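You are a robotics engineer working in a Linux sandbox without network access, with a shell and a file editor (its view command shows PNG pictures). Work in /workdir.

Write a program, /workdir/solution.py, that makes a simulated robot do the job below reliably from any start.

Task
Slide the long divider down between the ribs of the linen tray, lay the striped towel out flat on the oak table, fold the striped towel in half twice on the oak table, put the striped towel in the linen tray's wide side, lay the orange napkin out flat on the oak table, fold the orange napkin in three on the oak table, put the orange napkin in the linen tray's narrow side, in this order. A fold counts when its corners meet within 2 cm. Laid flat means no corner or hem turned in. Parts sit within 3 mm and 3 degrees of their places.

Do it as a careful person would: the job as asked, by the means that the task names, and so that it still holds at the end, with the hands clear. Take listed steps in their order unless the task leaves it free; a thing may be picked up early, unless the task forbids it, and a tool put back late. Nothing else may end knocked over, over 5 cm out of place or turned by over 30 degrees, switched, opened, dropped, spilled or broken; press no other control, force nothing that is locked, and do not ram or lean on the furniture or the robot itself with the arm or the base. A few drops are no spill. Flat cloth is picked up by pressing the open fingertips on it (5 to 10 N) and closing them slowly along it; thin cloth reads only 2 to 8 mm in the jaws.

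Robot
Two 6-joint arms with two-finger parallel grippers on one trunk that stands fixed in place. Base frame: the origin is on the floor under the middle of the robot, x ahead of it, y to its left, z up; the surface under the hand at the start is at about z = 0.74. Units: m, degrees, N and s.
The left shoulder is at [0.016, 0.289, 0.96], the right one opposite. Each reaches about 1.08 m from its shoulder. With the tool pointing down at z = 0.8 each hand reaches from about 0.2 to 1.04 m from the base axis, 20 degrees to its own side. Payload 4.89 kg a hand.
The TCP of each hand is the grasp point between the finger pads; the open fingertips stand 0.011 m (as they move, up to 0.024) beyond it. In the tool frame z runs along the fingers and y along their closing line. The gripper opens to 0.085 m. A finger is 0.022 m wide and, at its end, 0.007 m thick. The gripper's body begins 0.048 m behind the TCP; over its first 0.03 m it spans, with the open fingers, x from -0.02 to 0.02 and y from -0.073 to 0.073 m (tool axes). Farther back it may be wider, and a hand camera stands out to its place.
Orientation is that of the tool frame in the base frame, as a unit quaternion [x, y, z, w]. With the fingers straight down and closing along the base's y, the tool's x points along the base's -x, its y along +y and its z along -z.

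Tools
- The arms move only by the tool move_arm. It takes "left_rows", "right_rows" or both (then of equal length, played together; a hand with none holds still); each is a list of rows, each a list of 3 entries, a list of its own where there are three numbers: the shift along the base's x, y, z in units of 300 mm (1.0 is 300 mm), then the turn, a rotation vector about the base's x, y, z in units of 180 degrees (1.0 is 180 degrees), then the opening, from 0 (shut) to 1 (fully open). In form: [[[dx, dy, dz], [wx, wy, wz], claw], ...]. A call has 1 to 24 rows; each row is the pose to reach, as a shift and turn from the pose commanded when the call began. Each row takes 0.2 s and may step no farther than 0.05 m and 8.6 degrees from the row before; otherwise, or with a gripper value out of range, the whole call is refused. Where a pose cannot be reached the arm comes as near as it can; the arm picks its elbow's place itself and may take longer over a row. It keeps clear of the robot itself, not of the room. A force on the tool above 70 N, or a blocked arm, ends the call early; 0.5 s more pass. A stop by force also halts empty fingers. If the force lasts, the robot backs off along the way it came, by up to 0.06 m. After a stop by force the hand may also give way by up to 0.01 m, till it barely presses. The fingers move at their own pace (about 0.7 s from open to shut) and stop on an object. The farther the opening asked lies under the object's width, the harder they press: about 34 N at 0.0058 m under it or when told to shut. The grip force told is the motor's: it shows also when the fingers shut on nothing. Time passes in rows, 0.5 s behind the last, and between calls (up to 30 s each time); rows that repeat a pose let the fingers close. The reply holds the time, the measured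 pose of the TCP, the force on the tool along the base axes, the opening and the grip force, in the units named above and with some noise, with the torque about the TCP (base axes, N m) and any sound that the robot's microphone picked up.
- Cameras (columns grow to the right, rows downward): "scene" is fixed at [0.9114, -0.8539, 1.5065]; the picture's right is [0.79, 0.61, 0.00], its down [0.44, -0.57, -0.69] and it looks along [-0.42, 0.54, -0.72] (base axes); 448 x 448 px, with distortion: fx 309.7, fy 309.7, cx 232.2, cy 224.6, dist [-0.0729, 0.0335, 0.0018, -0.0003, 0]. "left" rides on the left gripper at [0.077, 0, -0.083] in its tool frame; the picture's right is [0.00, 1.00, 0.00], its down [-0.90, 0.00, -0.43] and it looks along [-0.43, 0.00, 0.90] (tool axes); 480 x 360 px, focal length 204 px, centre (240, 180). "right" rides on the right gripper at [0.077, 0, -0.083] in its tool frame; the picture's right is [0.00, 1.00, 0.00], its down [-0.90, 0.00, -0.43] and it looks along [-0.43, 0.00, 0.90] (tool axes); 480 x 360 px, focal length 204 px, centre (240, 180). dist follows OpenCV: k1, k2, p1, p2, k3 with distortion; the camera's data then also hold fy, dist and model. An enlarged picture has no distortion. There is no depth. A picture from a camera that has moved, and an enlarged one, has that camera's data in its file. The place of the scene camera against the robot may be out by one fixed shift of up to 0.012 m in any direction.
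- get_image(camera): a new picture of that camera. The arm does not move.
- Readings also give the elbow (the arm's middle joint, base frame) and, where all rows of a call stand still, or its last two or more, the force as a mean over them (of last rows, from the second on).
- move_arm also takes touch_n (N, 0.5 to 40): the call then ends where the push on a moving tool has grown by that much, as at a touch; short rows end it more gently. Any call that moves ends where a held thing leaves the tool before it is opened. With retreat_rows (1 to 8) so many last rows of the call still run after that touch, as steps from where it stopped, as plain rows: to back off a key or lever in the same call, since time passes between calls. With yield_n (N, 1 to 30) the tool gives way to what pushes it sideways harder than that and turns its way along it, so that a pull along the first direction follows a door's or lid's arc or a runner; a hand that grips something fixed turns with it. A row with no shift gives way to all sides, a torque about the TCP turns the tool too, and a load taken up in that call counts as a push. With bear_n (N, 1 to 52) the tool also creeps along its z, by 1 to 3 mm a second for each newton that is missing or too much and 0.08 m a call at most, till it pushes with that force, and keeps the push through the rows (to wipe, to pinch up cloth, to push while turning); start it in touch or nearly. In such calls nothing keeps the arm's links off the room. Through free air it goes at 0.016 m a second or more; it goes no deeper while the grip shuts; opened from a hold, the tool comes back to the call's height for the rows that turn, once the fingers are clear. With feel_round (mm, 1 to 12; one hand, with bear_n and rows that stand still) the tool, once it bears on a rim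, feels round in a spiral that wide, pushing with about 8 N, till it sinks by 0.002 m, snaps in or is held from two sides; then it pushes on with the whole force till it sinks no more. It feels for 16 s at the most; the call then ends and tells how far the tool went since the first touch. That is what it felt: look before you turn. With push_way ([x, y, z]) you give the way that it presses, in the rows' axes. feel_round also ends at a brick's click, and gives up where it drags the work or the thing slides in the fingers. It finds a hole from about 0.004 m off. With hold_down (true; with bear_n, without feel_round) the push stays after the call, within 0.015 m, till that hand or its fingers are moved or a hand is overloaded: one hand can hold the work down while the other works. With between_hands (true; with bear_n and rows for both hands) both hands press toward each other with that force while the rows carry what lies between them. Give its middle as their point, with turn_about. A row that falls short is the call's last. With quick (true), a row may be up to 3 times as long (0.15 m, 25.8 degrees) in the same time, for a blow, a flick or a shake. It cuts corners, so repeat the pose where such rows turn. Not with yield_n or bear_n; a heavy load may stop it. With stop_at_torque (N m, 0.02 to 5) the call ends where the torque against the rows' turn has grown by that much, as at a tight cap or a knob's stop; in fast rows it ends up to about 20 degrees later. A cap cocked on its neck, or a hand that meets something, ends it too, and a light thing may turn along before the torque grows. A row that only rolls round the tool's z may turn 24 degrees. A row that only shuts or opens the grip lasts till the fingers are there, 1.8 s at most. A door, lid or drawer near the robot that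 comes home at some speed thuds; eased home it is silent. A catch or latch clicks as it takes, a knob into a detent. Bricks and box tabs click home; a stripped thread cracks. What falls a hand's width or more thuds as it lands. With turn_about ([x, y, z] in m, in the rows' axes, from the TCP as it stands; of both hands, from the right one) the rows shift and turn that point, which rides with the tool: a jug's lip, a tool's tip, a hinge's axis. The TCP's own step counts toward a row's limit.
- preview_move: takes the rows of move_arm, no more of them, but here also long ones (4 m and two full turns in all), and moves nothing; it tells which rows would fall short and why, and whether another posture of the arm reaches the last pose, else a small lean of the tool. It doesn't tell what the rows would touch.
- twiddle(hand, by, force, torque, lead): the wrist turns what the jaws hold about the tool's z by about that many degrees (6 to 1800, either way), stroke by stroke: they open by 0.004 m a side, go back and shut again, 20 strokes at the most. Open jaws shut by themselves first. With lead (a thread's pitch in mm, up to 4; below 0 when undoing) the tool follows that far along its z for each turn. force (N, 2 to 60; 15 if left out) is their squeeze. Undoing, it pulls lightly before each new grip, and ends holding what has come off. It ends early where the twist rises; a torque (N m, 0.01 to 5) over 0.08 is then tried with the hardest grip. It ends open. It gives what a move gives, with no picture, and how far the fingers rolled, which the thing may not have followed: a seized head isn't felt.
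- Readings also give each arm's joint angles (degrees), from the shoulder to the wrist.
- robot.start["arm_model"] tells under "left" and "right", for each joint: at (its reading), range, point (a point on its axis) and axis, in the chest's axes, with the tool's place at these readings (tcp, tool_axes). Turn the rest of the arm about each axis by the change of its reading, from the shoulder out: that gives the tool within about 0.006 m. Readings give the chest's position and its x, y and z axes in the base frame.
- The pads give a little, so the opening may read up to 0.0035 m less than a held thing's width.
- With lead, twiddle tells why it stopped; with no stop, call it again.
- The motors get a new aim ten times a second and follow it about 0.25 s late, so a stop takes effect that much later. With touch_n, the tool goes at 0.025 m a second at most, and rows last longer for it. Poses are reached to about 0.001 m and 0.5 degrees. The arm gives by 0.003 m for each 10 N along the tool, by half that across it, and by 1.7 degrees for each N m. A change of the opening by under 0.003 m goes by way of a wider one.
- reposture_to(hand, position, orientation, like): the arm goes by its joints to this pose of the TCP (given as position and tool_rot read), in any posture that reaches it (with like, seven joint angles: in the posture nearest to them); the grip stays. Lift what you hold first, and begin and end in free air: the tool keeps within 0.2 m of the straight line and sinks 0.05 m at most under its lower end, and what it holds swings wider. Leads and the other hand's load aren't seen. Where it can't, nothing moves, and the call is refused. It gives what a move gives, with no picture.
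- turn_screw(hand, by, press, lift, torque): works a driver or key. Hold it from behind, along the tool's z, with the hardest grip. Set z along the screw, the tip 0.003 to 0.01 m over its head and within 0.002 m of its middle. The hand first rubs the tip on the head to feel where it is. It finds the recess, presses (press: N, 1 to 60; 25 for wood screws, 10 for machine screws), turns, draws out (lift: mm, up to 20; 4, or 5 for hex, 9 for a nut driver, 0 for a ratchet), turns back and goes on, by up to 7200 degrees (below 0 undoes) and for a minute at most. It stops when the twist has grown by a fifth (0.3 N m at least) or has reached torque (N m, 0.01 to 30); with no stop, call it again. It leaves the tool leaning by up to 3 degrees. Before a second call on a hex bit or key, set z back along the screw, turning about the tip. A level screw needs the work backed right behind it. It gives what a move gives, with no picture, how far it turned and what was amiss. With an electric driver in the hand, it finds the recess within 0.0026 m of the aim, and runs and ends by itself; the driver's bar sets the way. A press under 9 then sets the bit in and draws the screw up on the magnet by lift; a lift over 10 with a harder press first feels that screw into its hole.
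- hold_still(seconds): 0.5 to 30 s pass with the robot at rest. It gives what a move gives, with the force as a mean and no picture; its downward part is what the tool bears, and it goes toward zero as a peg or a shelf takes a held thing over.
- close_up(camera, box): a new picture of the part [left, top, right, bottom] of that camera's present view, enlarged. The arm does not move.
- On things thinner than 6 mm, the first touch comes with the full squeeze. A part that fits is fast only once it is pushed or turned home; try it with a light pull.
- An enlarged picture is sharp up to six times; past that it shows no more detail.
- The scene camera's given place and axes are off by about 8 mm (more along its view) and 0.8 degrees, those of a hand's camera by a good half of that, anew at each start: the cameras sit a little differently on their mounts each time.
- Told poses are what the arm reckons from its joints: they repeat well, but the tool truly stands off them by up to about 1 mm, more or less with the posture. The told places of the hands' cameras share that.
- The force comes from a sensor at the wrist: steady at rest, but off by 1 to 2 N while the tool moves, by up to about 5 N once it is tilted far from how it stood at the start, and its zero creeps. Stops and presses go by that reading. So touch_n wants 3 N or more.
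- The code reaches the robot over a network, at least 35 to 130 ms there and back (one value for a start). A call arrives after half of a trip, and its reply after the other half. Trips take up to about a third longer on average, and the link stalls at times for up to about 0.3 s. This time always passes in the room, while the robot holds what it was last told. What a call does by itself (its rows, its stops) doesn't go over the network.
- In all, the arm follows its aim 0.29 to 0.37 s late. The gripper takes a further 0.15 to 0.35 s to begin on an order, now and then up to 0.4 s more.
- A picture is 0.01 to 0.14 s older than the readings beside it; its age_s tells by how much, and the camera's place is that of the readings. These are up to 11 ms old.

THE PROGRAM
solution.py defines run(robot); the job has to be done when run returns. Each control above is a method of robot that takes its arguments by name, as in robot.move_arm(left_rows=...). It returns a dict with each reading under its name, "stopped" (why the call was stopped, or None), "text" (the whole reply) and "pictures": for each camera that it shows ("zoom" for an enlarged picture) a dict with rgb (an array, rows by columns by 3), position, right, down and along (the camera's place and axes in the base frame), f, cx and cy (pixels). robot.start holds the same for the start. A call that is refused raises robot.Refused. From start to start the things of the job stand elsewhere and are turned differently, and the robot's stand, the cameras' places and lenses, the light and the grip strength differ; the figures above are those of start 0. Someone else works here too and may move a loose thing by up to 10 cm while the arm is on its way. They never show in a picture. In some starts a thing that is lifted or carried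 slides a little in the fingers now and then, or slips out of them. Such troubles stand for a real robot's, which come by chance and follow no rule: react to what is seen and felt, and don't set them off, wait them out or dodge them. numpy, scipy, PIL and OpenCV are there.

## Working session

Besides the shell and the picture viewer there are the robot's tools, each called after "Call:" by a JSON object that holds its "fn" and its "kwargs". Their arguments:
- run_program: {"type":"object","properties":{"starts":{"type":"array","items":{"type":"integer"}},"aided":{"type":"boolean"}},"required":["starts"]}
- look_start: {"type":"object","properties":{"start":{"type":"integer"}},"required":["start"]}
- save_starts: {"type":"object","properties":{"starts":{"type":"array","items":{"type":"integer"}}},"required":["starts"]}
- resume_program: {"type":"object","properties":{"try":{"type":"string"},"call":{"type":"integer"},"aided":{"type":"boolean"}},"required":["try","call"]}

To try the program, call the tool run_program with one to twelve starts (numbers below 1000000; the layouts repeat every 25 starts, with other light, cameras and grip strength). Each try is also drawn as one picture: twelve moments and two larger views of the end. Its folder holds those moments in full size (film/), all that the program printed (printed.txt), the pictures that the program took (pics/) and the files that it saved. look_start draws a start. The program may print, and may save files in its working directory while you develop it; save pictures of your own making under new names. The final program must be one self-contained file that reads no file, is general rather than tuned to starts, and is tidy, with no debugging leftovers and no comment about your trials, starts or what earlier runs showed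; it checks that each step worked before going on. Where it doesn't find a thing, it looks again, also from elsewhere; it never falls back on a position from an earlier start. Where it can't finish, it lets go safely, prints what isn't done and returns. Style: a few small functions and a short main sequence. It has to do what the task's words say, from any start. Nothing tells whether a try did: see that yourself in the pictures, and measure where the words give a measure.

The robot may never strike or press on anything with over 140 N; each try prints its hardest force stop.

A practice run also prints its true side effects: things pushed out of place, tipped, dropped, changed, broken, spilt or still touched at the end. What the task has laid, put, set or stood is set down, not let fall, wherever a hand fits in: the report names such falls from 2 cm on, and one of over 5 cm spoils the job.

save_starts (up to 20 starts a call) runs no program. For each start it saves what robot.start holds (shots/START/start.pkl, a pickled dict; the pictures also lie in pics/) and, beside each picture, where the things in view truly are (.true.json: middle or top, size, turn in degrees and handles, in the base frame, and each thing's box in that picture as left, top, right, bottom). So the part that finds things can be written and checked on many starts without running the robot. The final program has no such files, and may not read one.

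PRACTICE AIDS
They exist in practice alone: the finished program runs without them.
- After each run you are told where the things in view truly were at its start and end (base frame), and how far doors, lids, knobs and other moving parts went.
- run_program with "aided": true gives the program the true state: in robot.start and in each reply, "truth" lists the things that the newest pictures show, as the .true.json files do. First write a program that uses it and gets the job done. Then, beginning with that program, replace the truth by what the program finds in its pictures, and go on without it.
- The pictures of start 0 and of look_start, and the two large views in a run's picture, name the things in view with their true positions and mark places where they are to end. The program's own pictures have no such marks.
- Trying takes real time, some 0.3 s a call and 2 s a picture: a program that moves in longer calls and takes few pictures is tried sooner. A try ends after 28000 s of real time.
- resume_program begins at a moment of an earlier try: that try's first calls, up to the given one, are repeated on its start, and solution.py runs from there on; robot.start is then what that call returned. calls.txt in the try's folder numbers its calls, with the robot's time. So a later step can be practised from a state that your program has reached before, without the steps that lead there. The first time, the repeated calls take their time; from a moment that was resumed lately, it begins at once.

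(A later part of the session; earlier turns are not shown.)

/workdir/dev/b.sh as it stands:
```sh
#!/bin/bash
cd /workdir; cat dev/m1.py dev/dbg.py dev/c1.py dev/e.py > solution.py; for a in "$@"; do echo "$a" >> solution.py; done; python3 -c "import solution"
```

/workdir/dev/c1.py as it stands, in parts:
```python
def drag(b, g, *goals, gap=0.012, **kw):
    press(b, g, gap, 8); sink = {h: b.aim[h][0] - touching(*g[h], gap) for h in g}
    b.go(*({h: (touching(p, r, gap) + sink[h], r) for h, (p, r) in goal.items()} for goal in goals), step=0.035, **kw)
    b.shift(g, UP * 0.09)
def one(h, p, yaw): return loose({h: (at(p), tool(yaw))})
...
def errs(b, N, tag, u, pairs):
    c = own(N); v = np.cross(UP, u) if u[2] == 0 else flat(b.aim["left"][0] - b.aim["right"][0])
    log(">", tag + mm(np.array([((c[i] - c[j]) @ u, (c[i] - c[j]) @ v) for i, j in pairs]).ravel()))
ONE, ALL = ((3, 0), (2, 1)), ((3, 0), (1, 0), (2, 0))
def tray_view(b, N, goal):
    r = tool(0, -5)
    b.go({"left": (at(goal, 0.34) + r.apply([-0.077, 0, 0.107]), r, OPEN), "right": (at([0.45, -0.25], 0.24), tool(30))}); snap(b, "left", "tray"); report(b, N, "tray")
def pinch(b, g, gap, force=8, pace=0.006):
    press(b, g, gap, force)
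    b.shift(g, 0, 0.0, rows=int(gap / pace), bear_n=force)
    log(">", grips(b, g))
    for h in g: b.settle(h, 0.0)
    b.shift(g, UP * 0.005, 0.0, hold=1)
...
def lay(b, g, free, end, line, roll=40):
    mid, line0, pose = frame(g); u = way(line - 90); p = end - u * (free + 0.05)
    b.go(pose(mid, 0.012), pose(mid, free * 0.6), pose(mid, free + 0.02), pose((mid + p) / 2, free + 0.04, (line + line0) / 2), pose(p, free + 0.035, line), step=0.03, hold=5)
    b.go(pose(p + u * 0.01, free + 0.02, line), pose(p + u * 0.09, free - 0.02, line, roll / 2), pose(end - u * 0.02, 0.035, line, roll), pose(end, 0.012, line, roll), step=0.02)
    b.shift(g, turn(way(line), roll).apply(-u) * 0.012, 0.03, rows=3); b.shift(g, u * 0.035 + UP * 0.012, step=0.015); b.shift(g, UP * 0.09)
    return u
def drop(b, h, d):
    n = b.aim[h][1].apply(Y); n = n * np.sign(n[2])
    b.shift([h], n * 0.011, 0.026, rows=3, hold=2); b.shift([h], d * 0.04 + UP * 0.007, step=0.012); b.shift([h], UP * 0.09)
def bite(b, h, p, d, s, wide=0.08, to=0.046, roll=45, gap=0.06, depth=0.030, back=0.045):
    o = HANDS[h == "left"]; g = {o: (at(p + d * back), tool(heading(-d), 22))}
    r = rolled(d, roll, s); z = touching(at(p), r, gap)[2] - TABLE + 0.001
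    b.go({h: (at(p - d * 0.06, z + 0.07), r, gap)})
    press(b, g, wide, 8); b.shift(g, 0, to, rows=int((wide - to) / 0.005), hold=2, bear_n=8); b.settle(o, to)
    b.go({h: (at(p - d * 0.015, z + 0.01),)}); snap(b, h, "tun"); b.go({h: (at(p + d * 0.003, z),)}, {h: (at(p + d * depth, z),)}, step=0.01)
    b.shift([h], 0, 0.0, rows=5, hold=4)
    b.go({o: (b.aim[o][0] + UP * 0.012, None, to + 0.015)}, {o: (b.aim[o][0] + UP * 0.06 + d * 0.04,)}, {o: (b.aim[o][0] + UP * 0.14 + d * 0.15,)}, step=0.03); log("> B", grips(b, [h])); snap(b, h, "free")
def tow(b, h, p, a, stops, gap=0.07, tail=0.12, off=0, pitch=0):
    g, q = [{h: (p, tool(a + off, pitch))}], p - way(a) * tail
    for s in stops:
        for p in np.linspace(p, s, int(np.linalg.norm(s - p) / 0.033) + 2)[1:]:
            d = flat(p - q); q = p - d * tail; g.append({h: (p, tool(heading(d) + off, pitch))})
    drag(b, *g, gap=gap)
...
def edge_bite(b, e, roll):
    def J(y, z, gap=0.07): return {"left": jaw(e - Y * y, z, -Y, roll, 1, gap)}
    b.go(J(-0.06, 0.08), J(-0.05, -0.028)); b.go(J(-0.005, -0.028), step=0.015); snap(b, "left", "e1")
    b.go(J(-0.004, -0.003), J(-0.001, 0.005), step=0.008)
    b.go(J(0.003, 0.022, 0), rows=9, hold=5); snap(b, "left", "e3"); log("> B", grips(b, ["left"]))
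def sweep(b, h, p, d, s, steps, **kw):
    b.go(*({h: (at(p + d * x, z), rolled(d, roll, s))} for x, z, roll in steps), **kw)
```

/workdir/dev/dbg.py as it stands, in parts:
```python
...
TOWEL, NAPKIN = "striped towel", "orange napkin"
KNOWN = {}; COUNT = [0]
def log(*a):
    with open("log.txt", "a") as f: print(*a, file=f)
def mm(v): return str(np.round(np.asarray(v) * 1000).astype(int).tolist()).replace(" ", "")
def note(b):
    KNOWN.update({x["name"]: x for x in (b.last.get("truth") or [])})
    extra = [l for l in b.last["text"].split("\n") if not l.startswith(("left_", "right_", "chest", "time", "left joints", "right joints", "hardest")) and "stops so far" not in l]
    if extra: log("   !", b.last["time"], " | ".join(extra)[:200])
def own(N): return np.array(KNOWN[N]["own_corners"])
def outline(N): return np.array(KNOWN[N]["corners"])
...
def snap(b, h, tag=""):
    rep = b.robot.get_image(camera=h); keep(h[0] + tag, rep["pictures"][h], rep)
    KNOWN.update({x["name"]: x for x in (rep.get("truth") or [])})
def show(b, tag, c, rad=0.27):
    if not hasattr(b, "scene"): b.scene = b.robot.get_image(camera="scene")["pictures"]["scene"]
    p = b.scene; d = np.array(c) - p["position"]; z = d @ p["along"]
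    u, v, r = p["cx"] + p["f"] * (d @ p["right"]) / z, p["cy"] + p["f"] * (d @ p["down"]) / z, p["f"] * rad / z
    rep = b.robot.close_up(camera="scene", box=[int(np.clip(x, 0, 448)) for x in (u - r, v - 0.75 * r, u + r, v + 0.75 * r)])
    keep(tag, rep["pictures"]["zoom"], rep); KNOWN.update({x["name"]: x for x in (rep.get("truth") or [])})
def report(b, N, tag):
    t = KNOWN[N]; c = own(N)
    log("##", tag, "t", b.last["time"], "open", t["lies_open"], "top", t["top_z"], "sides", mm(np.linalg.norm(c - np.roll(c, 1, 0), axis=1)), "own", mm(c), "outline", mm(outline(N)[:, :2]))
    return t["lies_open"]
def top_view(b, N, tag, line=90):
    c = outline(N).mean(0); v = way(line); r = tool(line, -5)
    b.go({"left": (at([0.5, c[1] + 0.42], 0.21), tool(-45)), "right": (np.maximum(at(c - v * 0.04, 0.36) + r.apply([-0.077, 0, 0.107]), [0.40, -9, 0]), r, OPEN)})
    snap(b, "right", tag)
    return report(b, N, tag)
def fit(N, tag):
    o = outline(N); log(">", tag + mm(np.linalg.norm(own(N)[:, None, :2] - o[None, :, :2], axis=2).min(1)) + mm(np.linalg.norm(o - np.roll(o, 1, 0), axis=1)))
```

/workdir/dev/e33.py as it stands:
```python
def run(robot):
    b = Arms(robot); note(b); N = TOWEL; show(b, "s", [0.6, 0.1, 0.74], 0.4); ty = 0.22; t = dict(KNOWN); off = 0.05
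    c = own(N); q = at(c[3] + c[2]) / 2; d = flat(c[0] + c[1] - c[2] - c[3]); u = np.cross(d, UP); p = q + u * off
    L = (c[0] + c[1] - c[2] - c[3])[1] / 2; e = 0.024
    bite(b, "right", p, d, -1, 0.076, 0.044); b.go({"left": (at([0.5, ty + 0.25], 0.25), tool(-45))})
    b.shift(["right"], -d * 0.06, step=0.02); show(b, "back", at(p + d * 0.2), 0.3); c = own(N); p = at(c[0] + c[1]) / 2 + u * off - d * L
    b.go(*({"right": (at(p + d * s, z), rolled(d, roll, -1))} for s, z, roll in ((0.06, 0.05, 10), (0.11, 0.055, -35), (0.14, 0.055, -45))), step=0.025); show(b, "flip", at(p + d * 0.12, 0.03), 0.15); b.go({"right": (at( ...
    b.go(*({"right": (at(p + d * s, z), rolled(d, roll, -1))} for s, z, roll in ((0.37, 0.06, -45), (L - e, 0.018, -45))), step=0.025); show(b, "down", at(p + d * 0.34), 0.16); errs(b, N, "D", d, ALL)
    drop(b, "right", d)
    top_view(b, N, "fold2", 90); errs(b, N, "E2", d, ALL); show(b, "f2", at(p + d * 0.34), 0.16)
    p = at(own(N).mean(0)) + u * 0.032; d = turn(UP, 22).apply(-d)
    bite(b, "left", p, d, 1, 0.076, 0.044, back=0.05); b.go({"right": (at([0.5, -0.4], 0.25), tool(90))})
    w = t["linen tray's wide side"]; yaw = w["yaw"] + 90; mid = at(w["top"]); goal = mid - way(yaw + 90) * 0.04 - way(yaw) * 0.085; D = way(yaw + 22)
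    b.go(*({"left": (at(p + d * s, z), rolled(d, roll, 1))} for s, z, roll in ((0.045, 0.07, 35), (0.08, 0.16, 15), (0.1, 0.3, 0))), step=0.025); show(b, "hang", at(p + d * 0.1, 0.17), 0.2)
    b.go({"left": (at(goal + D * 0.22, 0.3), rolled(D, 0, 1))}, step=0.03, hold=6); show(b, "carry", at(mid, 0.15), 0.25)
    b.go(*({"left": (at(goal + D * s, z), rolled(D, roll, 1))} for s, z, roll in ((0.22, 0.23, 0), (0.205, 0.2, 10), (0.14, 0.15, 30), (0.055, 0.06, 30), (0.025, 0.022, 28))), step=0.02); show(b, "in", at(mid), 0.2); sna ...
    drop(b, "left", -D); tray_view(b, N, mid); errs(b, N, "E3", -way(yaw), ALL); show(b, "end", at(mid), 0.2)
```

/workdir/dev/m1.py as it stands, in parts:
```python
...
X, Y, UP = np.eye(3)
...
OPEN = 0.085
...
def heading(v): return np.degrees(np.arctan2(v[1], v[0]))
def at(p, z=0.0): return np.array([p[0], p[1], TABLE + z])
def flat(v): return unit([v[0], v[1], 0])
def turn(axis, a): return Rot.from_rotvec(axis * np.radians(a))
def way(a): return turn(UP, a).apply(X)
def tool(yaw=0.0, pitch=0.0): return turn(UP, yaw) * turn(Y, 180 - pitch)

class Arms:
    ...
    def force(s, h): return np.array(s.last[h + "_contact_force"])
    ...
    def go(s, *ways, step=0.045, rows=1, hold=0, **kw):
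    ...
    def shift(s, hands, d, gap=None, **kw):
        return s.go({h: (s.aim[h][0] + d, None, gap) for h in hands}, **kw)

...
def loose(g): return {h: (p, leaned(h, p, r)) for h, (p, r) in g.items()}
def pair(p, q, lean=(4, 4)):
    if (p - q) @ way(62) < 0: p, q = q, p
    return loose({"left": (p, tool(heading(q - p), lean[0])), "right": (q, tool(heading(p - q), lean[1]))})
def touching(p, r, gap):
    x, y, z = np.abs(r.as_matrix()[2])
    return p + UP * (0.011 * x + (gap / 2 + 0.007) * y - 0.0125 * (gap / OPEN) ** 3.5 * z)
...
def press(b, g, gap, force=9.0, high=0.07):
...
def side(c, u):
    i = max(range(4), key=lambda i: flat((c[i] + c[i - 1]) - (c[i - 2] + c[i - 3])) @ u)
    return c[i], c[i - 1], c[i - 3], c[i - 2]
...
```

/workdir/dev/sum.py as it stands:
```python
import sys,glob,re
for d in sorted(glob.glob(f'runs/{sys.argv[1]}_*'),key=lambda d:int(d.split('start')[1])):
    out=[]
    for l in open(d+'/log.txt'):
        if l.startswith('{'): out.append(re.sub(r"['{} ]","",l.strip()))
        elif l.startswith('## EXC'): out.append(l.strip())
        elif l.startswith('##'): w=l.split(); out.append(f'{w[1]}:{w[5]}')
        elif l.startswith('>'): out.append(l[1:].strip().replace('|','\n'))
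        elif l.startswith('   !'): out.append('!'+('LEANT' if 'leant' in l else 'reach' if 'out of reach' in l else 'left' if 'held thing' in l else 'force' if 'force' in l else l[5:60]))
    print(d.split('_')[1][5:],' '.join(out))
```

View /tmp/b.png

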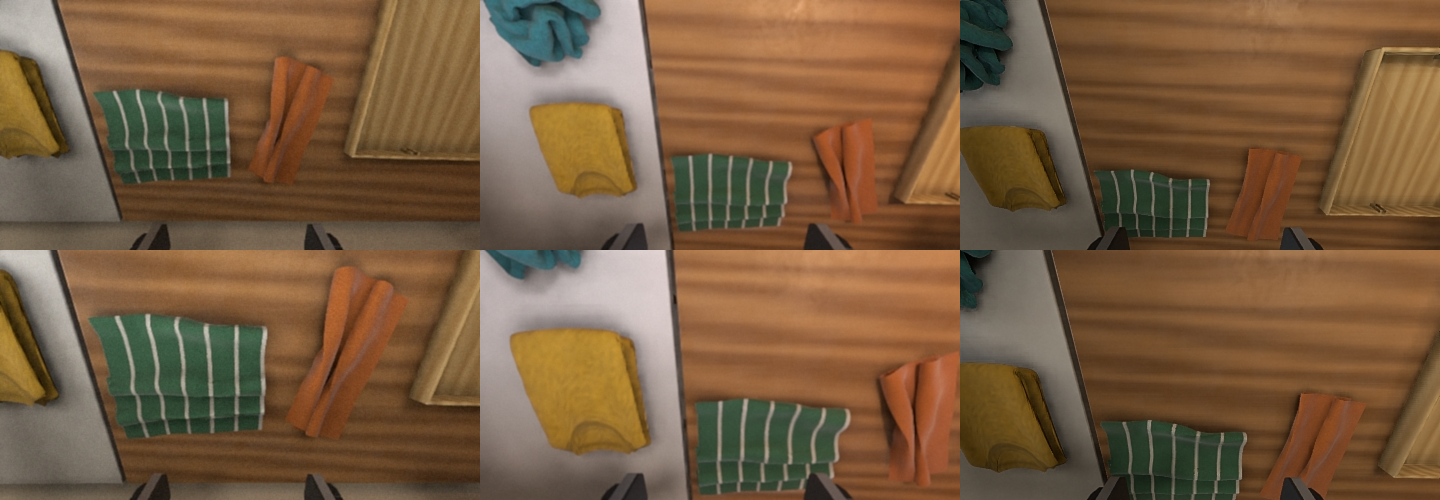

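```bash
cd /workdir && ls runs | sed 's/_start.*//' | uniq -c | awk '{printf "%s(%s) ",$2,$1}'; echo; for r in 013 014 015 016 017 018 019 020 023; do echo "== $r"; python3 dev/sum.py $r 2>/dev/null | cut -c1-170 | head -5; done
```

```text
002(1) 004(1) 005(1) 006(1) 007(4) 008(4) 009(12) 010(9) 011(12) 012(12) 013(1) 014(12) 015(12) 016(12) 017(1) 018(1) 019(1) 020(8) 021(1) 022(1) 023(12) 024(1) 025(12) 026(1) 027(1) 028(1) 029(1) 030(1) 031(1) 032(1) 033(1) 034(1) 035(1) 036(1) 037(1) 038(12) 
== 013
2 !force !force !force
== 014
0 stag:0.024,gap:0.065,seq:True,steps:3,at:0.13,bull:1 towed:0.49 pulled:0.74 hang:0.11 laid:0.69 !reach !reach flat:0.99 !left hang:0.11 fold1:0.54 hang:0.12 fold2:0.31 
1 stag:0.018,gap:0.045,seq:True,steps:3,at:0.13,bull:0 towed:0.64 !reach !reach pulled:0.76 !left hang:0.08 laid:0.67 flat:1.0 hang:0.09 fold1:0.52 hang:0.22 fold2:0.31 c
2 stag:0.018,gap:0.045,seq:True,steps:10,at:0.03,bull:0 !left towed:0.67 pulled:0.9 hang:0.13 laid:0.7 flat:0.79 !left hang:0.12 laid:0.68 flat:0.81 !left hang:0.26 fold1
3 stag:0.024,gap:0.045,seq:True,steps:10,at:0.07,bull:1 towed:0.49 pulled:0.69 hang:0.12 laid:0.69 flat:0.99 hang:0.1 fold1:0.53 hang:0.17 fold2:0.32 carry:0.2 tray:0.38 
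4 stag:0.024,gap:0.045,seq:True,steps:3,at:0.03,bull:1 towed:0.5 !reach !reach pulled:0.7 !left hang:0.09 laid:0.66 !reach !reach flat:0.99 hang:0.13 fold1:0.48 hang:0.16
== 015
0 k:7,nap:False,roll:30,push:0.015 !left !reach !reach pulled:0.73 hang:0.09 laid:0.69 !reach !reach flat:0.86 hang:0.09 laid:0.7 !reach !reach flat:0.94
1 k:5,nap:False,roll:30,push:0.006 !reach !reach pulled:0.78 !left hang:0.09 laid:0.7 !reach !reach flat:0.77 hang:0.13 laid:0.52 !reach !reach flat:0.62
2 k:8,nap:False,roll:40,push:0.006 !left pulled:0.88 hang:0.12 laid:0.76 flat:0.93 !left hang:0.09 laid:0.68 flat:0.89
3 k:0,nap:False,roll:40,push:0.006 pulled:0.73 !left hang:0.1 laid:0.72 !reach !reach flat:1.0 !159.8 stopped in row 6 (right hand): the arm was blocke !left flat:1.0 !le
4 k:6,nap:False,roll:40,push:0.015 !reach !reach pulled:0.75 hang:0.09 laid:0.73 !reach !reach flat:0.96 !reach !reach flat:1.0 !left hang:0.1 fold1:0.52 !left hang:0.1 f
== 016
0 k:7,nap:False,gaps:(0.065,0.05,0.035),d:0.04,arc:0.055,two:False over:0.66 flat:0.79
1 k:5,nap:False,gaps:(0.065,),d:0.03,arc:0.035,two:False over:0.66 flat:0.57
2 k:8,nap:False,gaps:(0.065,),d:0.03,arc:0.035,two:False !left over:0.75 flat:0.88
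3 k:0,nap:False,gaps:(0.075,0.06,0.045),d:0.03,arc:0.035,two:False !left over:0.66 flat:0.46
4 k:6,nap:False,gaps:(0.075,0.06,0.045),d:0.04,arc:0.055,two:False over:0.82 flat:0.91
== 017
11 flat:1.0 !reach !left !left !LEANT !149.8 hardest press of base, trunk or arm so far: 38 N
 !152.5 hardest press of base, trunk or arm so far: 38 N
 !153.6 hardest press of base, trunk or arm so far: 38 N
 !154.7 hardest press of base, trunk or arm so far: 38 N
 !155.8 hardest press of base, trunk or arm so far: 38 N
== 018
11 
 0.04 9 3 1 2 [-4,-3] [8.  8.3] [ 9.3 13.5] [25,-20,18,-14] l2.2/35 r4.4/5 up l2.2/35 r2.2/36 back [20,-22,16,-17] 0.76 
 0.04 9 3 4 2 [-3,-3] [6.2 9. ] [9.1 8. ] [22,-3,9,-8] l3.0/15 r4.4/10 up l3.0/15 r3.0/5 back [17,-4,2,-12] 0.76 
 0.03 9 3 2 2 [-2,-2] [ 7.8 10.4] [9.  9.4] [12,-1,4,0] l3.0/12 r2.2/35 up l2.2/10 r2.2/36 back [12,-3,1,-1] 0.76 
 0.03 14 3 2 2 [-5,-4] [12.5 13. ] [14.3 31.2] [14,1,7,-12] l6.7/15 r2.2/35 up l2.2/35 r2.2/35 back [0,-2,4,-11] 0.762 
== 019
2 F [7, 11] quick:0.92 F [9, 2] e1:0.93 !force F [10, 0] e2:0.83 F [8, 10] flat:1.0
== 020
0 k:7,nap:0,gap:0.06,d:0.04,arc:0.055,two:0 F8 !left !reach F10 F10 !left over:0.68 F8/9 flat:0.89
2 k:8,nap:0,gap:0.075,d:0.03,arc:0.035,two:0 F9 !left F9 F9 !left over:0.81 F10/8 flat:1.0 S[449,-18,447,-11] f9/22 P[23,-21,21,-17] l3.0/2 r2.3/19 H[1,-13,-4,-11] fold1:
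4 k:6,nap:0,gap:0.06,d:0.03,arc:0.055,two:0 F10 !left F9 F10 !left over:0.66 F8/8 flat:1.0 S[446,-12,447,-8] f12/17 P[23,-22,21,-19] l2.8/5 r2.4/34 H[1,-11,0,-11] fold1:0
5 k:1,nap:1,gap:0.075,d:0.04,arc:0.035,two:1 F9 !left towed:0.49 F11/3 pulled:0.84 F9 F10 !left over:0.84 !force !force !force F2/3 flat:0.99 f6/10 l1.5/33 r2.1/34 z:0.39
9 k:10,nap:1,gap:0.06,d:0.03,arc:0.055,two:1 F8 !left towed:0.44 F14/11 pulled:0.74 F10 F8 !left over:0.75 F10/15 flat:1.0 f3/22 l1.7/44 r1.9/7 z:0.42 Ez[0,0,14,0] f12/9 
== 023
0 k:0,gap:0.04,bear:0,d:0.04 F9 !left F7 !reach F7 F8 !left over:0.67 F9/11 flat:0.91
1 k:1,gap:0.04,bear:1,d:0.04 F11 !left F8 F10 F11 !left over:0.68 F8/12 flat:0.98 S[444,-49,400,-46] f7/12 l2.8/14 r1.9/33 l2.8/14 r1.9/33 H[-7,-68,69,-69] fold1:0.59 E1[
2 k:2,gap:0.07,bear:1,d:0.04 F9 !left F11 F9 F8 !left over:0.81 F12/11 flat:1.0 S[449,-18,447,-10] f6/15 l2.3/19 r2.3/19 l2.3/19 r2.3/20 H[3,-13,-1,-10] fold1:0.53 E1[9,-
3 k:3,gap:0.078,bear:1,d:0.04 F9 !left F8 F9 F9 !left over:0.68 F8/12 flat:0.91
4 k:4,gap:0.085,bear:1,d:0.04 F8 !left F10 F10 F10 !left over:0.66 F8/8 flat:1.0 S[449,-17,446,-10] f8/7 l2.4/35 r2.4/35 l2.4/34 r2.4/34 H[2,-13,-1,-10] fold1:0.53 E1[11,
```

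```bash
cd /workdir && python3 -c "
import pickle,glob,cv2,numpy as np
r=pickle.load(open(glob.glob(f'runs/007_start9/03_*.pkl')[0],'rb'))
p=list(r['pictures'].values())[0]; print(p['position'],[ (t['name'],t.get('top'),t.get('size'),t.get('foot_top_z')) for t in r['truth'] if 'table' in t['name'] or 'shirt' in t['name']])
for u in range(184,204):
    v=100; d=np.array(p['along'])+np.array(p['right'])*(u-p['cx'])/p['f']+np.array(p['down'])*(v-p['cy'])/p['f']
    q=p['position']+d*(0.74-p['position'][2])/d[2]; print(u,p['rgb'][v,u],round(q[1],4))
"
```

```text
[ 0.6596 -0.3202  1.1203] [('oak table', [0.68, 0.22, 0.74], [1.2, 0.78], None), ('folded yellow t-shirt', None, [0.189, 0.229, 0.021], [0.761, 0.782]), ('folded yellow t-shirt', None, [0.189, 0.229, 0.021], [0.738, 0.762]), ('teal t-shirt', None, None, None)]
184 [201 185 183] -0.4175
185 [202 186 183] -0.4157
186 [202 187 184] -0.414
187 [203 188 184] -0.4123
188 [202 187 184] -0.4105
189 [201 186 184] -0.4088
190 [204 189 186] -0.4071
191 [205 191 187] -0.4053
192 [203 188 184] -0.4036
193 [185 172 167] -0.4018
194 [145 132 127] -0.4001
195 [100  88  84] -0.3984
196 [80 70 64] -0.3966
197 [78 68 62] -0.3949
198 [79 68 62] -0.3932
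199 [83 67 59] -0.3914
200 [99 76 62] -0.3897
201 [124  91  68] -0.388
202 [136  94  64] -0.3862
203 [141  94  61] -0.3845
```

```bash
cd /workdir && cat dev/crop.py; for s in 2 3 4 9; do grep -E '## (flat|z) ' runs/038_start$s/log.txt | tail -2 | cut -c1-230; done; for s in 5 9 12 14; do grep -E '## (flat|z) ' runs/020_start$s/log.txt | tail -2 | cut -c1-230; done; grep -n -A4 'Ez' runs/020_start9/solution.py | head -0; grep -B5 '"Ez' runs/020_start9/solution.py | cut -c1-260; BOX=120,10,360,220 SC=1.5 python3 dev/crop.py /tmp/c.png 4 runs/038_start{2,3,4,9}/s*_rz.png runs/020_start{5,9,12,14}/s*_rz.png
```

```text
import sys,cv2,numpy as np,os
out,cols=sys.argv[1],int(sys.argv[2]); x0,y0,x1,y1=map(int,os.environ.get('BOX','80,0,420,230').split(',')); sc=float(os.environ.get('SC',1))
ims=[]
for f in sys.argv[3:]:
    a=cv2.resize(cv2.imread(f)[y0:y1,x0:x1],None,fx=sc,fy=sc,interpolation=cv2.INTER_CUBIC)
    cv2.putText(a,f.replace('runs/','').replace('start','').replace('.png',''),(2,11),0,0.4,(0,255,255),1); ims.append(a)
while len(ims)%cols: ims.append(ims[0]*0)
cv2.imwrite(out,np.vstack([np.hstack(ims[i:i+cols]) for i in range(0,len(ims),cols)]))
## flat t 324.8 open 0.97 top 0.747 sides [276,270,281,266] own [[382,120,741],[377,-150,741],[657,-167,741],[657,99,741]] outline [[382,120],[377,-150],[657,-167],[657,99]]
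## z t 350.9 open 0.39 top 0.761 sides [93,274,76,267] own [[392,143,741],[399,-131,741],[471,-154,744],[480,113,741]] outline [[392,143],[388,-153],[471,-154],[460,139]]
## flat t 339.8 open 0.98 top 0.748 sides [276,264,278,270] own [[381,4,741],[376,-260,741],[653,-281,741],[657,-11,743]] outline [[376,-260],[653,-281],[657,-11],[381,4]]
## z t 360.5 open 0.47 top 0.762 sides [78,273,86,275] own [[404,19,741],[395,-254,741],[478,-277,741],[479,-2,741]] outline [[361,-259],[478,-277],[479,-2],[370,7]]
## flat t 293.2 open 0.99 top 0.745 sides [274,274,279,270] own [[383,-63,741],[378,-337,741],[657,-352,741],[656,-82,741]] outline [[378,-337],[657,-352],[656,-82],[383,-63]]
## z t 315.6 open 0.35 top 0.77 sides [69,274,87,241] own [[422,-52,741],[381,-323,741],[463,-344,763],[467,-103,753]] outline [[380,-341],[463,-344],[479,-68],[400,-68]]
## flat t 342.6 open 0.99 top 0.752 sides [276,271,277,267] own [[382,78,741],[380,-193,741],[657,-206,741],[657,61,741]] outline [[382,78],[380,-193],[657,-206],[657,61]]
## z t 363.1 open 0.41 top 0.762 sides [80,265,97,275] own [[411,97,741],[383,-167,741],[474,-200,746],[488,75,741]] outline [[375,73],[390,-191],[474,-200],[488,75]]
## flat t 67.1 open 0.99 top 0.745 sides [275,242,248,269] own [[321,47,741],[354,-193,741],[599,-231,741],[596,38,741]] outline [[321,47],[351,-227],[599,-231],[596,38]]
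## z t 86.9 open 0.39 top 0.765 sides [101,240,87,267] own [[488,44,741],[508,-195,741],[581,-243,741],[587,24,741]] outline [[511,-241],[581,-243],[587,24],[488,44]]
## flat t 67.6 open 1.0 top 0.746 sides [276,268,278,268] own [[324,137,741],[322,-131,741],[600,-140,741],[600,128,741]] outline [[324,137],[322,-131],[600,-140],[600,128]]
## z t 90.8 open 0.42 top 0.761 sides [108,268,99,273] own [[484,141,741],[472,-127,741],[566,-157,741],[589,115,741]] outline [[472,-127],[578,-149],[589,115],[484,141]]
## flat t 66.1 open 0.99 top 0.746 sides [277,275,279,268] own [[323,56,741],[314,-219,741],[593,-232,741],[599,36,741]] outline [[314,-219],[593,-232],[599,36],[323,56]]
## z t 87.0 open 0.43 top 0.77 sides [110,274,108,278] own [[479,70,741],[448,-202,741],[552,-230,741],[586,46,741]] outline [[448,-202],[552,-230],[586,46],[479,70]]
## flat t 64.2 open 1.0 top 0.742 sides [275,270,279,269] own [[325,54,741],[321,-216,741],[600,-226,741],[600,43,741]] outline [[325,54],[321,-216],[600,-226],[600,43]]
## z t 80.5 open 0.44 top 0.763 sides [110,269,124,268] own [[484,56,741],[472,-213,741],[594,-234,741],[592,34,741]] outline [[484,56],[472,-213],[594,-234],[592,34]]
    p, q, P, Q = side(own(N), X); v = flat(p - q); u = flat(p + q - P - Q)
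    g = pair(at(P + (p - P) / 3 - v * 0.02), at(Q + (q - Q) / 3 + v * 0.02)); pinch(b, g, 0.04); mid, _, pose = frame(g); R = L / 3 - 0.02
    b.go(pose(mid, 0.012), pose(mid + u * R * 0.4, V["arc"] * 0.8), pose(mid + u * R, V["arc"]), pose(mid + u * R * 1.6, V["arc"] * 0.8), pose(mid + u * 2 * R, 0.01), step=0.015); log(">", grips(b, g))
    release(b, g, shift=u * 0.02); top_view(b, N, "z")
    def off(tag): log(">", tag + mm(np.linalg.norm(own(N)[:, None, :2] - outline(N)[None, :, :2], axis=2).min(1)))
    off("Ez"); w = t["linen tray's narrow side"]; yaw = w["yaw"] + 90; goal = at(w["top"])
```

```bash
cd /workdir; ls -la /tmp/c.png
```

```text
-rw-r--r-- 1 agent agent 1084666 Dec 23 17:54 /tmp/c.png
```

View /tmp/c.png

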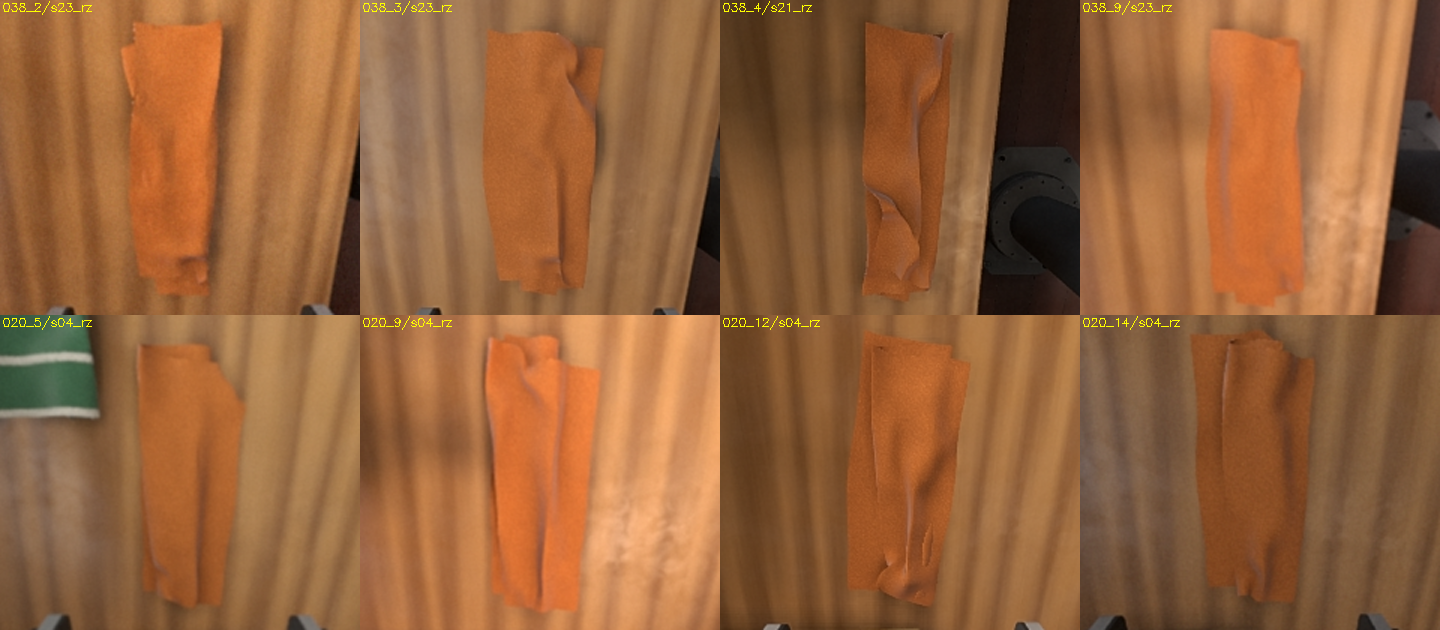

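```bash
cd /workdir && cp dev/e.py dev/e38.py && python3 - <<'E'
import pickle
s=pickle.load(open('shots/0/start.pkl','rb'))
for h in ('left','right'):
    m=s['arm_model'][h]; print(h,[j['range'] for j in m['joints']] if 'joints' in m else m)
E
cat > dev/e.py <<'E'
KEYS = [0.591, 0.653, 0.662, 0.657, 0.746, 0.608, 0.689, 0.633, 0.619, 0.73, 0.712, 0.593]
def variant(k): return dict(k=k, apex=[0.075, 0.09][k % 2], to=[0.052, 0.058][k // 2 % 2], car=[0.062, 0.07][k // 4 % 2], roll=[48, 55][k % 3 == 0])
def mean(*p): return at(np.mean(p, 0))
def rigid(g):
    mid = mean(*(p for p, r in g.values())); line0 = heading(g["left"][0] - g["right"][0])
    def pose(c, z, line=line0, roll=0):
        R = turn(UP, (line - line0 + 180) % 360 - 180)
        return loose({h: (at(c + R.apply(p - mid), z), turn(way(line), roll) * R * r) for h, (p, r) in g.items()})
    return mid, line0 % 360, pose
frame = rigid
def flatten(b, N, tab, L, goal):
    edge = tab[0] - 0.39; y = tab[1] - 0.215
    def G(x, span): return loose({"left": (at([x, y]), tool(0, -4)), **({"right": (at([x + span, y]), tool(0, -20))} if span else {})})
    for k in range(3):
        for s in (0.03, 0.115):
            p, q, P, Q = side(outline(N), -X); m, M = mean(p, q), mean(P, Q); u = flat(M - m); span = np.linalg.norm(M - m) - s - 0.014
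            g = loose({"left": (m + u * s, tool(heading(p - q) % 180 - 90, -4)), "right": (M - u * 0.014, tool(heading(P - Q) % 180 - 90, -20))})
            if span < 0.15: del g["right"]; span = 0; b.go({"right": (at([0.6, y - 0.2], 0.25), tool(0))})
            else: b.go({"right": (g["right"][0] + UP * 0.12, g["right"][1])})
            if s > 0.1: drag(b, g, *[G(edge + 0.01, span)] * 6, G(edge + 0.19, span), gap=0.08)
            elif span:
                press(b, g, 0.08, 8); sink = {h: b.aim[h][0] - touching(*g[h], 0.08) for h in g}
                def D(goal): b.go({h: (touching(p, r, 0.08) + sink[h], r) for h, (p, r) in goal.items()}, step=0.035)
                F = []
                for t in (0.07, 0.06, 0.05, 0.04, 0.03, 0.02):
                    D(G(edge + 0.035, max(span, L - 0.044 - t))); F.append(b.force("left")[0] - b.force("right")[0])
                log("> T%d" % (span * 1000) + mm(np.array(F) / 2000)); b.shift(g, UP * 0.09)
            else: drag(b, g, G(edge + 0.035, 0), gap=0.08)
            top_view(b, N, "s" if s < 0.1 else "c")
        p, q, P, Q = side(outline(N), X); a = heading(p - q) % 180 - 90
        if mean(p, q)[0] < goal + L - 0.03:
            drag(b, loose({"right": (mean(p, q) - way(a) * 0.014, tool(a, -10))}), loose({"right": (at([goal + L, y]), tool(0, -10))}), gap=0.08); top_view(b, N, "p")
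        if KNOWN[N]["lies_open"] > 0.96: report(b, N, "flat"); return True
def stow(b, N, tab, w, L, off, V):
    b.go({"right": (at([0.5, -0.5], 0.25), tool(45))})
    p, q, P, Q = side(outline(N), Y); d = flat(p + q - P - Q); x = tab[0] - 0.285; edge = tab[1] + 0.6
    tow(b, "left", mean(p, q) - d * 0.075, heading(d), [at([x, tab[1] - 0.08]), at([x, edge - 0.1])], off=-90, pitch=-12)
    snap(b, "left", "towed"); p, q, P, Q = side(outline(N), Y); d = flat(p + q - P - Q)
    drag(b, {"left": (mean(p, q) - d * 0.08, tool(heading(d) - 90, -12))}, {"left": (at([x, edge - 0.08 + 0.023]), tool(0, -12))}, gap=0.07)
    snap(b, "left", "over"); fit(N, "Eo"); p, q, P, Q = side(outline(N), Y)
    p = at([min(p[0], q[0]) + off, edge]); edge_bite(b, p, V["roll"])
    D = way(w["yaw"] + 90); mid = at(w["top"]); goal = mid + D * (min(0.145, L / 2 + 0.03) - L)
    sweep(b, "left", p, -Y, 1, ((0.03, 0.07, 35), (0.06, 0.16, 15), (0.08, L + 0.075, 0)), step=0.025)
    sweep(b, "left", goal, D, 1, ((L - 0.005, L + 0.075, 0),), step=0.03, hold=6); show(b, "hang", at(goal + D * L, 0.17), 0.2)
    sweep(b, "left", goal, D, 1, ((L - 0.005, L, 0), (L - 0.02, L - 0.03, 10), (L - 0.085, L - 0.078, 30), (0.055, 0.06, 30), (0.025, 0.024, 28)), step=0.02)
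    drop(b, "left", -D); tray_view(b, N, mid)
def towel(b, V, tab, t):
    edge = tab[0] - 0.39; p, q, P, Q = side(outline(NAPKIN), -X); u = flat(P + Q - p - q); m = mean(p, q) + u * 0.07
    if min(p[0], q[0]) < edge + 0.49: drag(b, one("right", m, heading(u)), one("right", [edge + 0.575, tab[1] - 0.18], 0), gap=0.05)
    N = TOWEL; p, q, P, Q = side(outline(N), X); a = heading(P - Q) % 180; m = mean(p, q, P, Q)
    b.go({"right": (at(m, 0.15), tool(a))})
    drag(b, one("right", m, a), one("right", [edge + 0.33, m[1]], 90), one("right", [edge + 0.28, tab[1] - 0.215], 90), gap=0.07); top_view(b, N, "towed")
    if not flatten(b, N, tab, 0.448, edge + 0.02): return
    c = own(N); p, q = mean(c[0], c[1]), mean(c[3], c[2]); v = flat(q - p)
    g = loose({"left": (p + v * 0.022, tool(heading(v), 2)), "right": (q - v * 0.022, tool(heading(v), -5))}); b.go({"right": (at(q, 0.15), tool(0))}); pinch(b, g, 0.04)
    u = lay(b, g, 0.125, at([min(tab[0] - 0.105, 0.59), tab[1] - 0.3]), 105); top_view(b, N, "fold1", 15); errs(b, N, "E1", u, ((1, 0), (2, 3)))
    c = own(N); q = mean(c[3], c[2]); d = mean(c[0], c[1]) - q; L = np.linalg.norm(d); d = flat(d); p = q + np.cross(d, UP) * 0.066
    bite(b, "right", p, d, -1, OPEN, V["to"]); b.go({"left": (at([0.55, tab[1] + 0.3], 0.25), tool(-45))})
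    sweep(b, "right", p, d, -1, ((0.06, 0.05, 10), (0.11, 0.055, -35), (0.14, 0.055, -45), (0.37, 0.06, -45), (L - 0.02, 0.018, -45)), step=0.025); snap(b, "right", "down")
    drop(b, "right", d); top_view(b, N, "fold2", 15); errs(b, N, "E2", d, ALL)
    if np.ptp(own(N), axis=0).max() > 0.05: return
    stow(b, N, tab, t["linen tray's wide side"], 0.225, V["car"], V); errs(b, N, "E3", -X, ALL)
    return True
def napkin(b, V, tab, t):
    N = NAPKIN; L = 0.277; log("> |"); edge = tab[0] - 0.39; y = tab[1] - 0.215; x = max(0.45, edge + 0.1)
    c = own(N); a = heading(c[2] - c[3]) + 90
    b.go({"left": (at([0.45, tab[1] + 0.15], 0.25), tool(-45)), "right": (at(c.mean(0) - X * 0.1, 0.15), tool(a))})
    drag(b, one("right", outline(N).mean(0) - X * 0.03, a), one("right", [edge + 0.4, y - 0.06], a), one("right", [x, y + 0.03], a - 90), gap=0.08); top_view(b, N, "ntowed")
    p, q, P, Q = side(outline(N), X); a = heading(p - q) % 180 - 90
    drag(b, one("right", mean(p, q) - way(a) * 0.014, a), one("right", [x + 0.22, y], 0), gap=0.08); top_view(b, N, "np")
    if not flatten(b, N, tab, L, max(0.38, edge + 0.05)): return
    p, q, P, Q = side(own(N), -X); v = flat(p - q)
    g = pair(at(p + (P - p) / 3 - v * 0.02), at(q + (Q - q) / 3 + v * 0.02)); pinch(b, g, 0.04); mid, line, pose = frame(g); R = L / 3 - 0.02; u = flat(P + Q - p - q); A = V["apex"]
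    b.go(pose(mid, 0.012), pose(mid + u * R * 0.3, A * 0.7), pose(mid + u * R, A, line, 15), step=0.015); snap(b, "left", "apex"); snap(b, "right", "apex"); report(b, N, "apex")
    p, q, P, Q = side(own(N), X); end = mean(p, q) - u * 0.018; line = heading(p - q) % 180; u = way(line - 90); log("> end" + mm(end - mid))
    b.go(pose(end - u * R * 0.3, A * 0.7, line, 40), pose(end, 0.014, line, 40), step=0.015); snap(b, "left", "down"); report(b, N, "down")
    b.shift(g, turn(way(line), 40).apply(-u) * 0.012, 0.03, rows=3); b.shift(g, u * 0.035 + UP * 0.012, step=0.015); b.shift(g, UP * 0.09)
    top_view(b, N, "z"); fit(N, "Ez")
    stow(b, N, tab, t["linen tray's narrow side"], 0.27, 0.048, V); fit(N, "E3")
def run(robot):
    b = Arms(robot); note(b); t = dict(KNOWN); tab = np.array(t["oak table"]["top"])
    V = variant(KEYS.index(t["linen tray"]["centre"][0])); log(V)
    towel(b, V, tab, t) and napkin(b, V, tab, t)
E
python3 - <<'E'
import pickle,glob,numpy as np
for s in (0,2,3,9):
    r=pickle.load(open(glob.glob(f'/workdir/runs/038_start{s}/s00*.pkl')[0],'rb'))
    print([ (t['own_corners']) for t in r['truth'] if 'napkin' in t['name']])
E
bash dev/b.sh
```

```text
left {'at': [18.77, 11.97, 0.0, 95.46, 107.38, 89.96, 18.81], 'range': [[-170.0, 170.0], [-95.0, 112.0], [0.0, 0.0], [2.0, 164.0], [-66.0, 273.0], [-170.0, 170.0], [-175.0, 175.0]], 'point': [[0.06, 0.42, 0.0], [0.0156, 0.2893, 0.0], [0.0156, 0.2893, 0.0], [0.1412, 0.385, 0.4158], [0.4953, 0.2646, 0.2983], [0.4545, 0.1444, 0.2983], [0.549, 0.1122, 0.1982]], 'axis': [[0.0, 0.0, -1.0], [0.3218, 0.9468, 0.0], [0.0, 0.0, 0.0], [0.3218, 0.9468, 0.0], [-0.3218, -0.9468, 0.0], [0.9468, -0.3218, -0.0009], [0.001, 0.0004, 1.0]], 'slides': [False, False, False, False, False, False, False], 'tcp': [0.5489, 0.1121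, 0.0562], 'tool_axes': [[-1.0, -0.0007, 0.001], [-0.0007, 1.0, -0.0004], [-0.001, -0.0004, -1.0]]}
right {'at': [-8.62, -7.7, 0.0, 105.08, 97.35, 89.98, -8.58], 'range': [[-170.0, 170.0], [-95.0, 112.0], [0.0, 0.0], [2.0, 164.0], [-66.0, 273.0], [-170.0, 170.0], [-175.0, 175.0]], 'point': [[0.06, -0.42, 0.0], [0.0807, -0.2836, 0.0], [0.0807, -0.2836, 0.0], [0.0048, -0.4045, 0.4212], [0.3891, -0.4628, 0.3708], [0.4082, -0.3373, 0.3708], [0.507, -0.3522, 0.2707]], 'axis': [[0.0, 0.0, 1.0], [0.1499, 0.9887, 0.0], [0.0, 0.0, 0.0], [0.1499, 0.9887, 0.0], [-0.1499, -0.9887, 0.0], [-0.9887, 0.1499, 0.0006], [-0.0005, 0.0004, -1.0]], 'slides': [False, False, False, False, False, False, False], 'tcp': [0.5069, -0.3522, 0.1287], 'tool_axes': [[-1.0, 0.0007, 0.0005], [0.0007, 1.0, 0.0004], [-0.0005, 0.0004, -1.0]]}
[[[0.571, -0.144, 0.742], [0.812, -0.228, 0.741], [0.861, -0.111, 0.741], [0.604, -0.048, 0.741]]]
[[[0.712, 0.045, 0.741], [0.965, -0.018, 0.741], [0.994, 0.108, 0.741], [0.734, 0.134, 0.741]]]
[[[0.676, -0.074, 0.741], [0.933, -0.03, 0.741], [0.906, 0.095, 0.741], [0.658, 0.006, 0.741]]]
[[[0.714, -0.011, 0.742], [0.962, 0.057, 0.741], [0.935, 0.179, 0.741], [0.689, 0.085, 0.741]]]
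```

```bash
cd /workdir && sed -i 's/one("right", \[x, y + 0.03\], a - 90)/one("right", [x, y + 0.03], 0)/' dev/e.py && bash dev/b.sh
```

```text
(no output)
```

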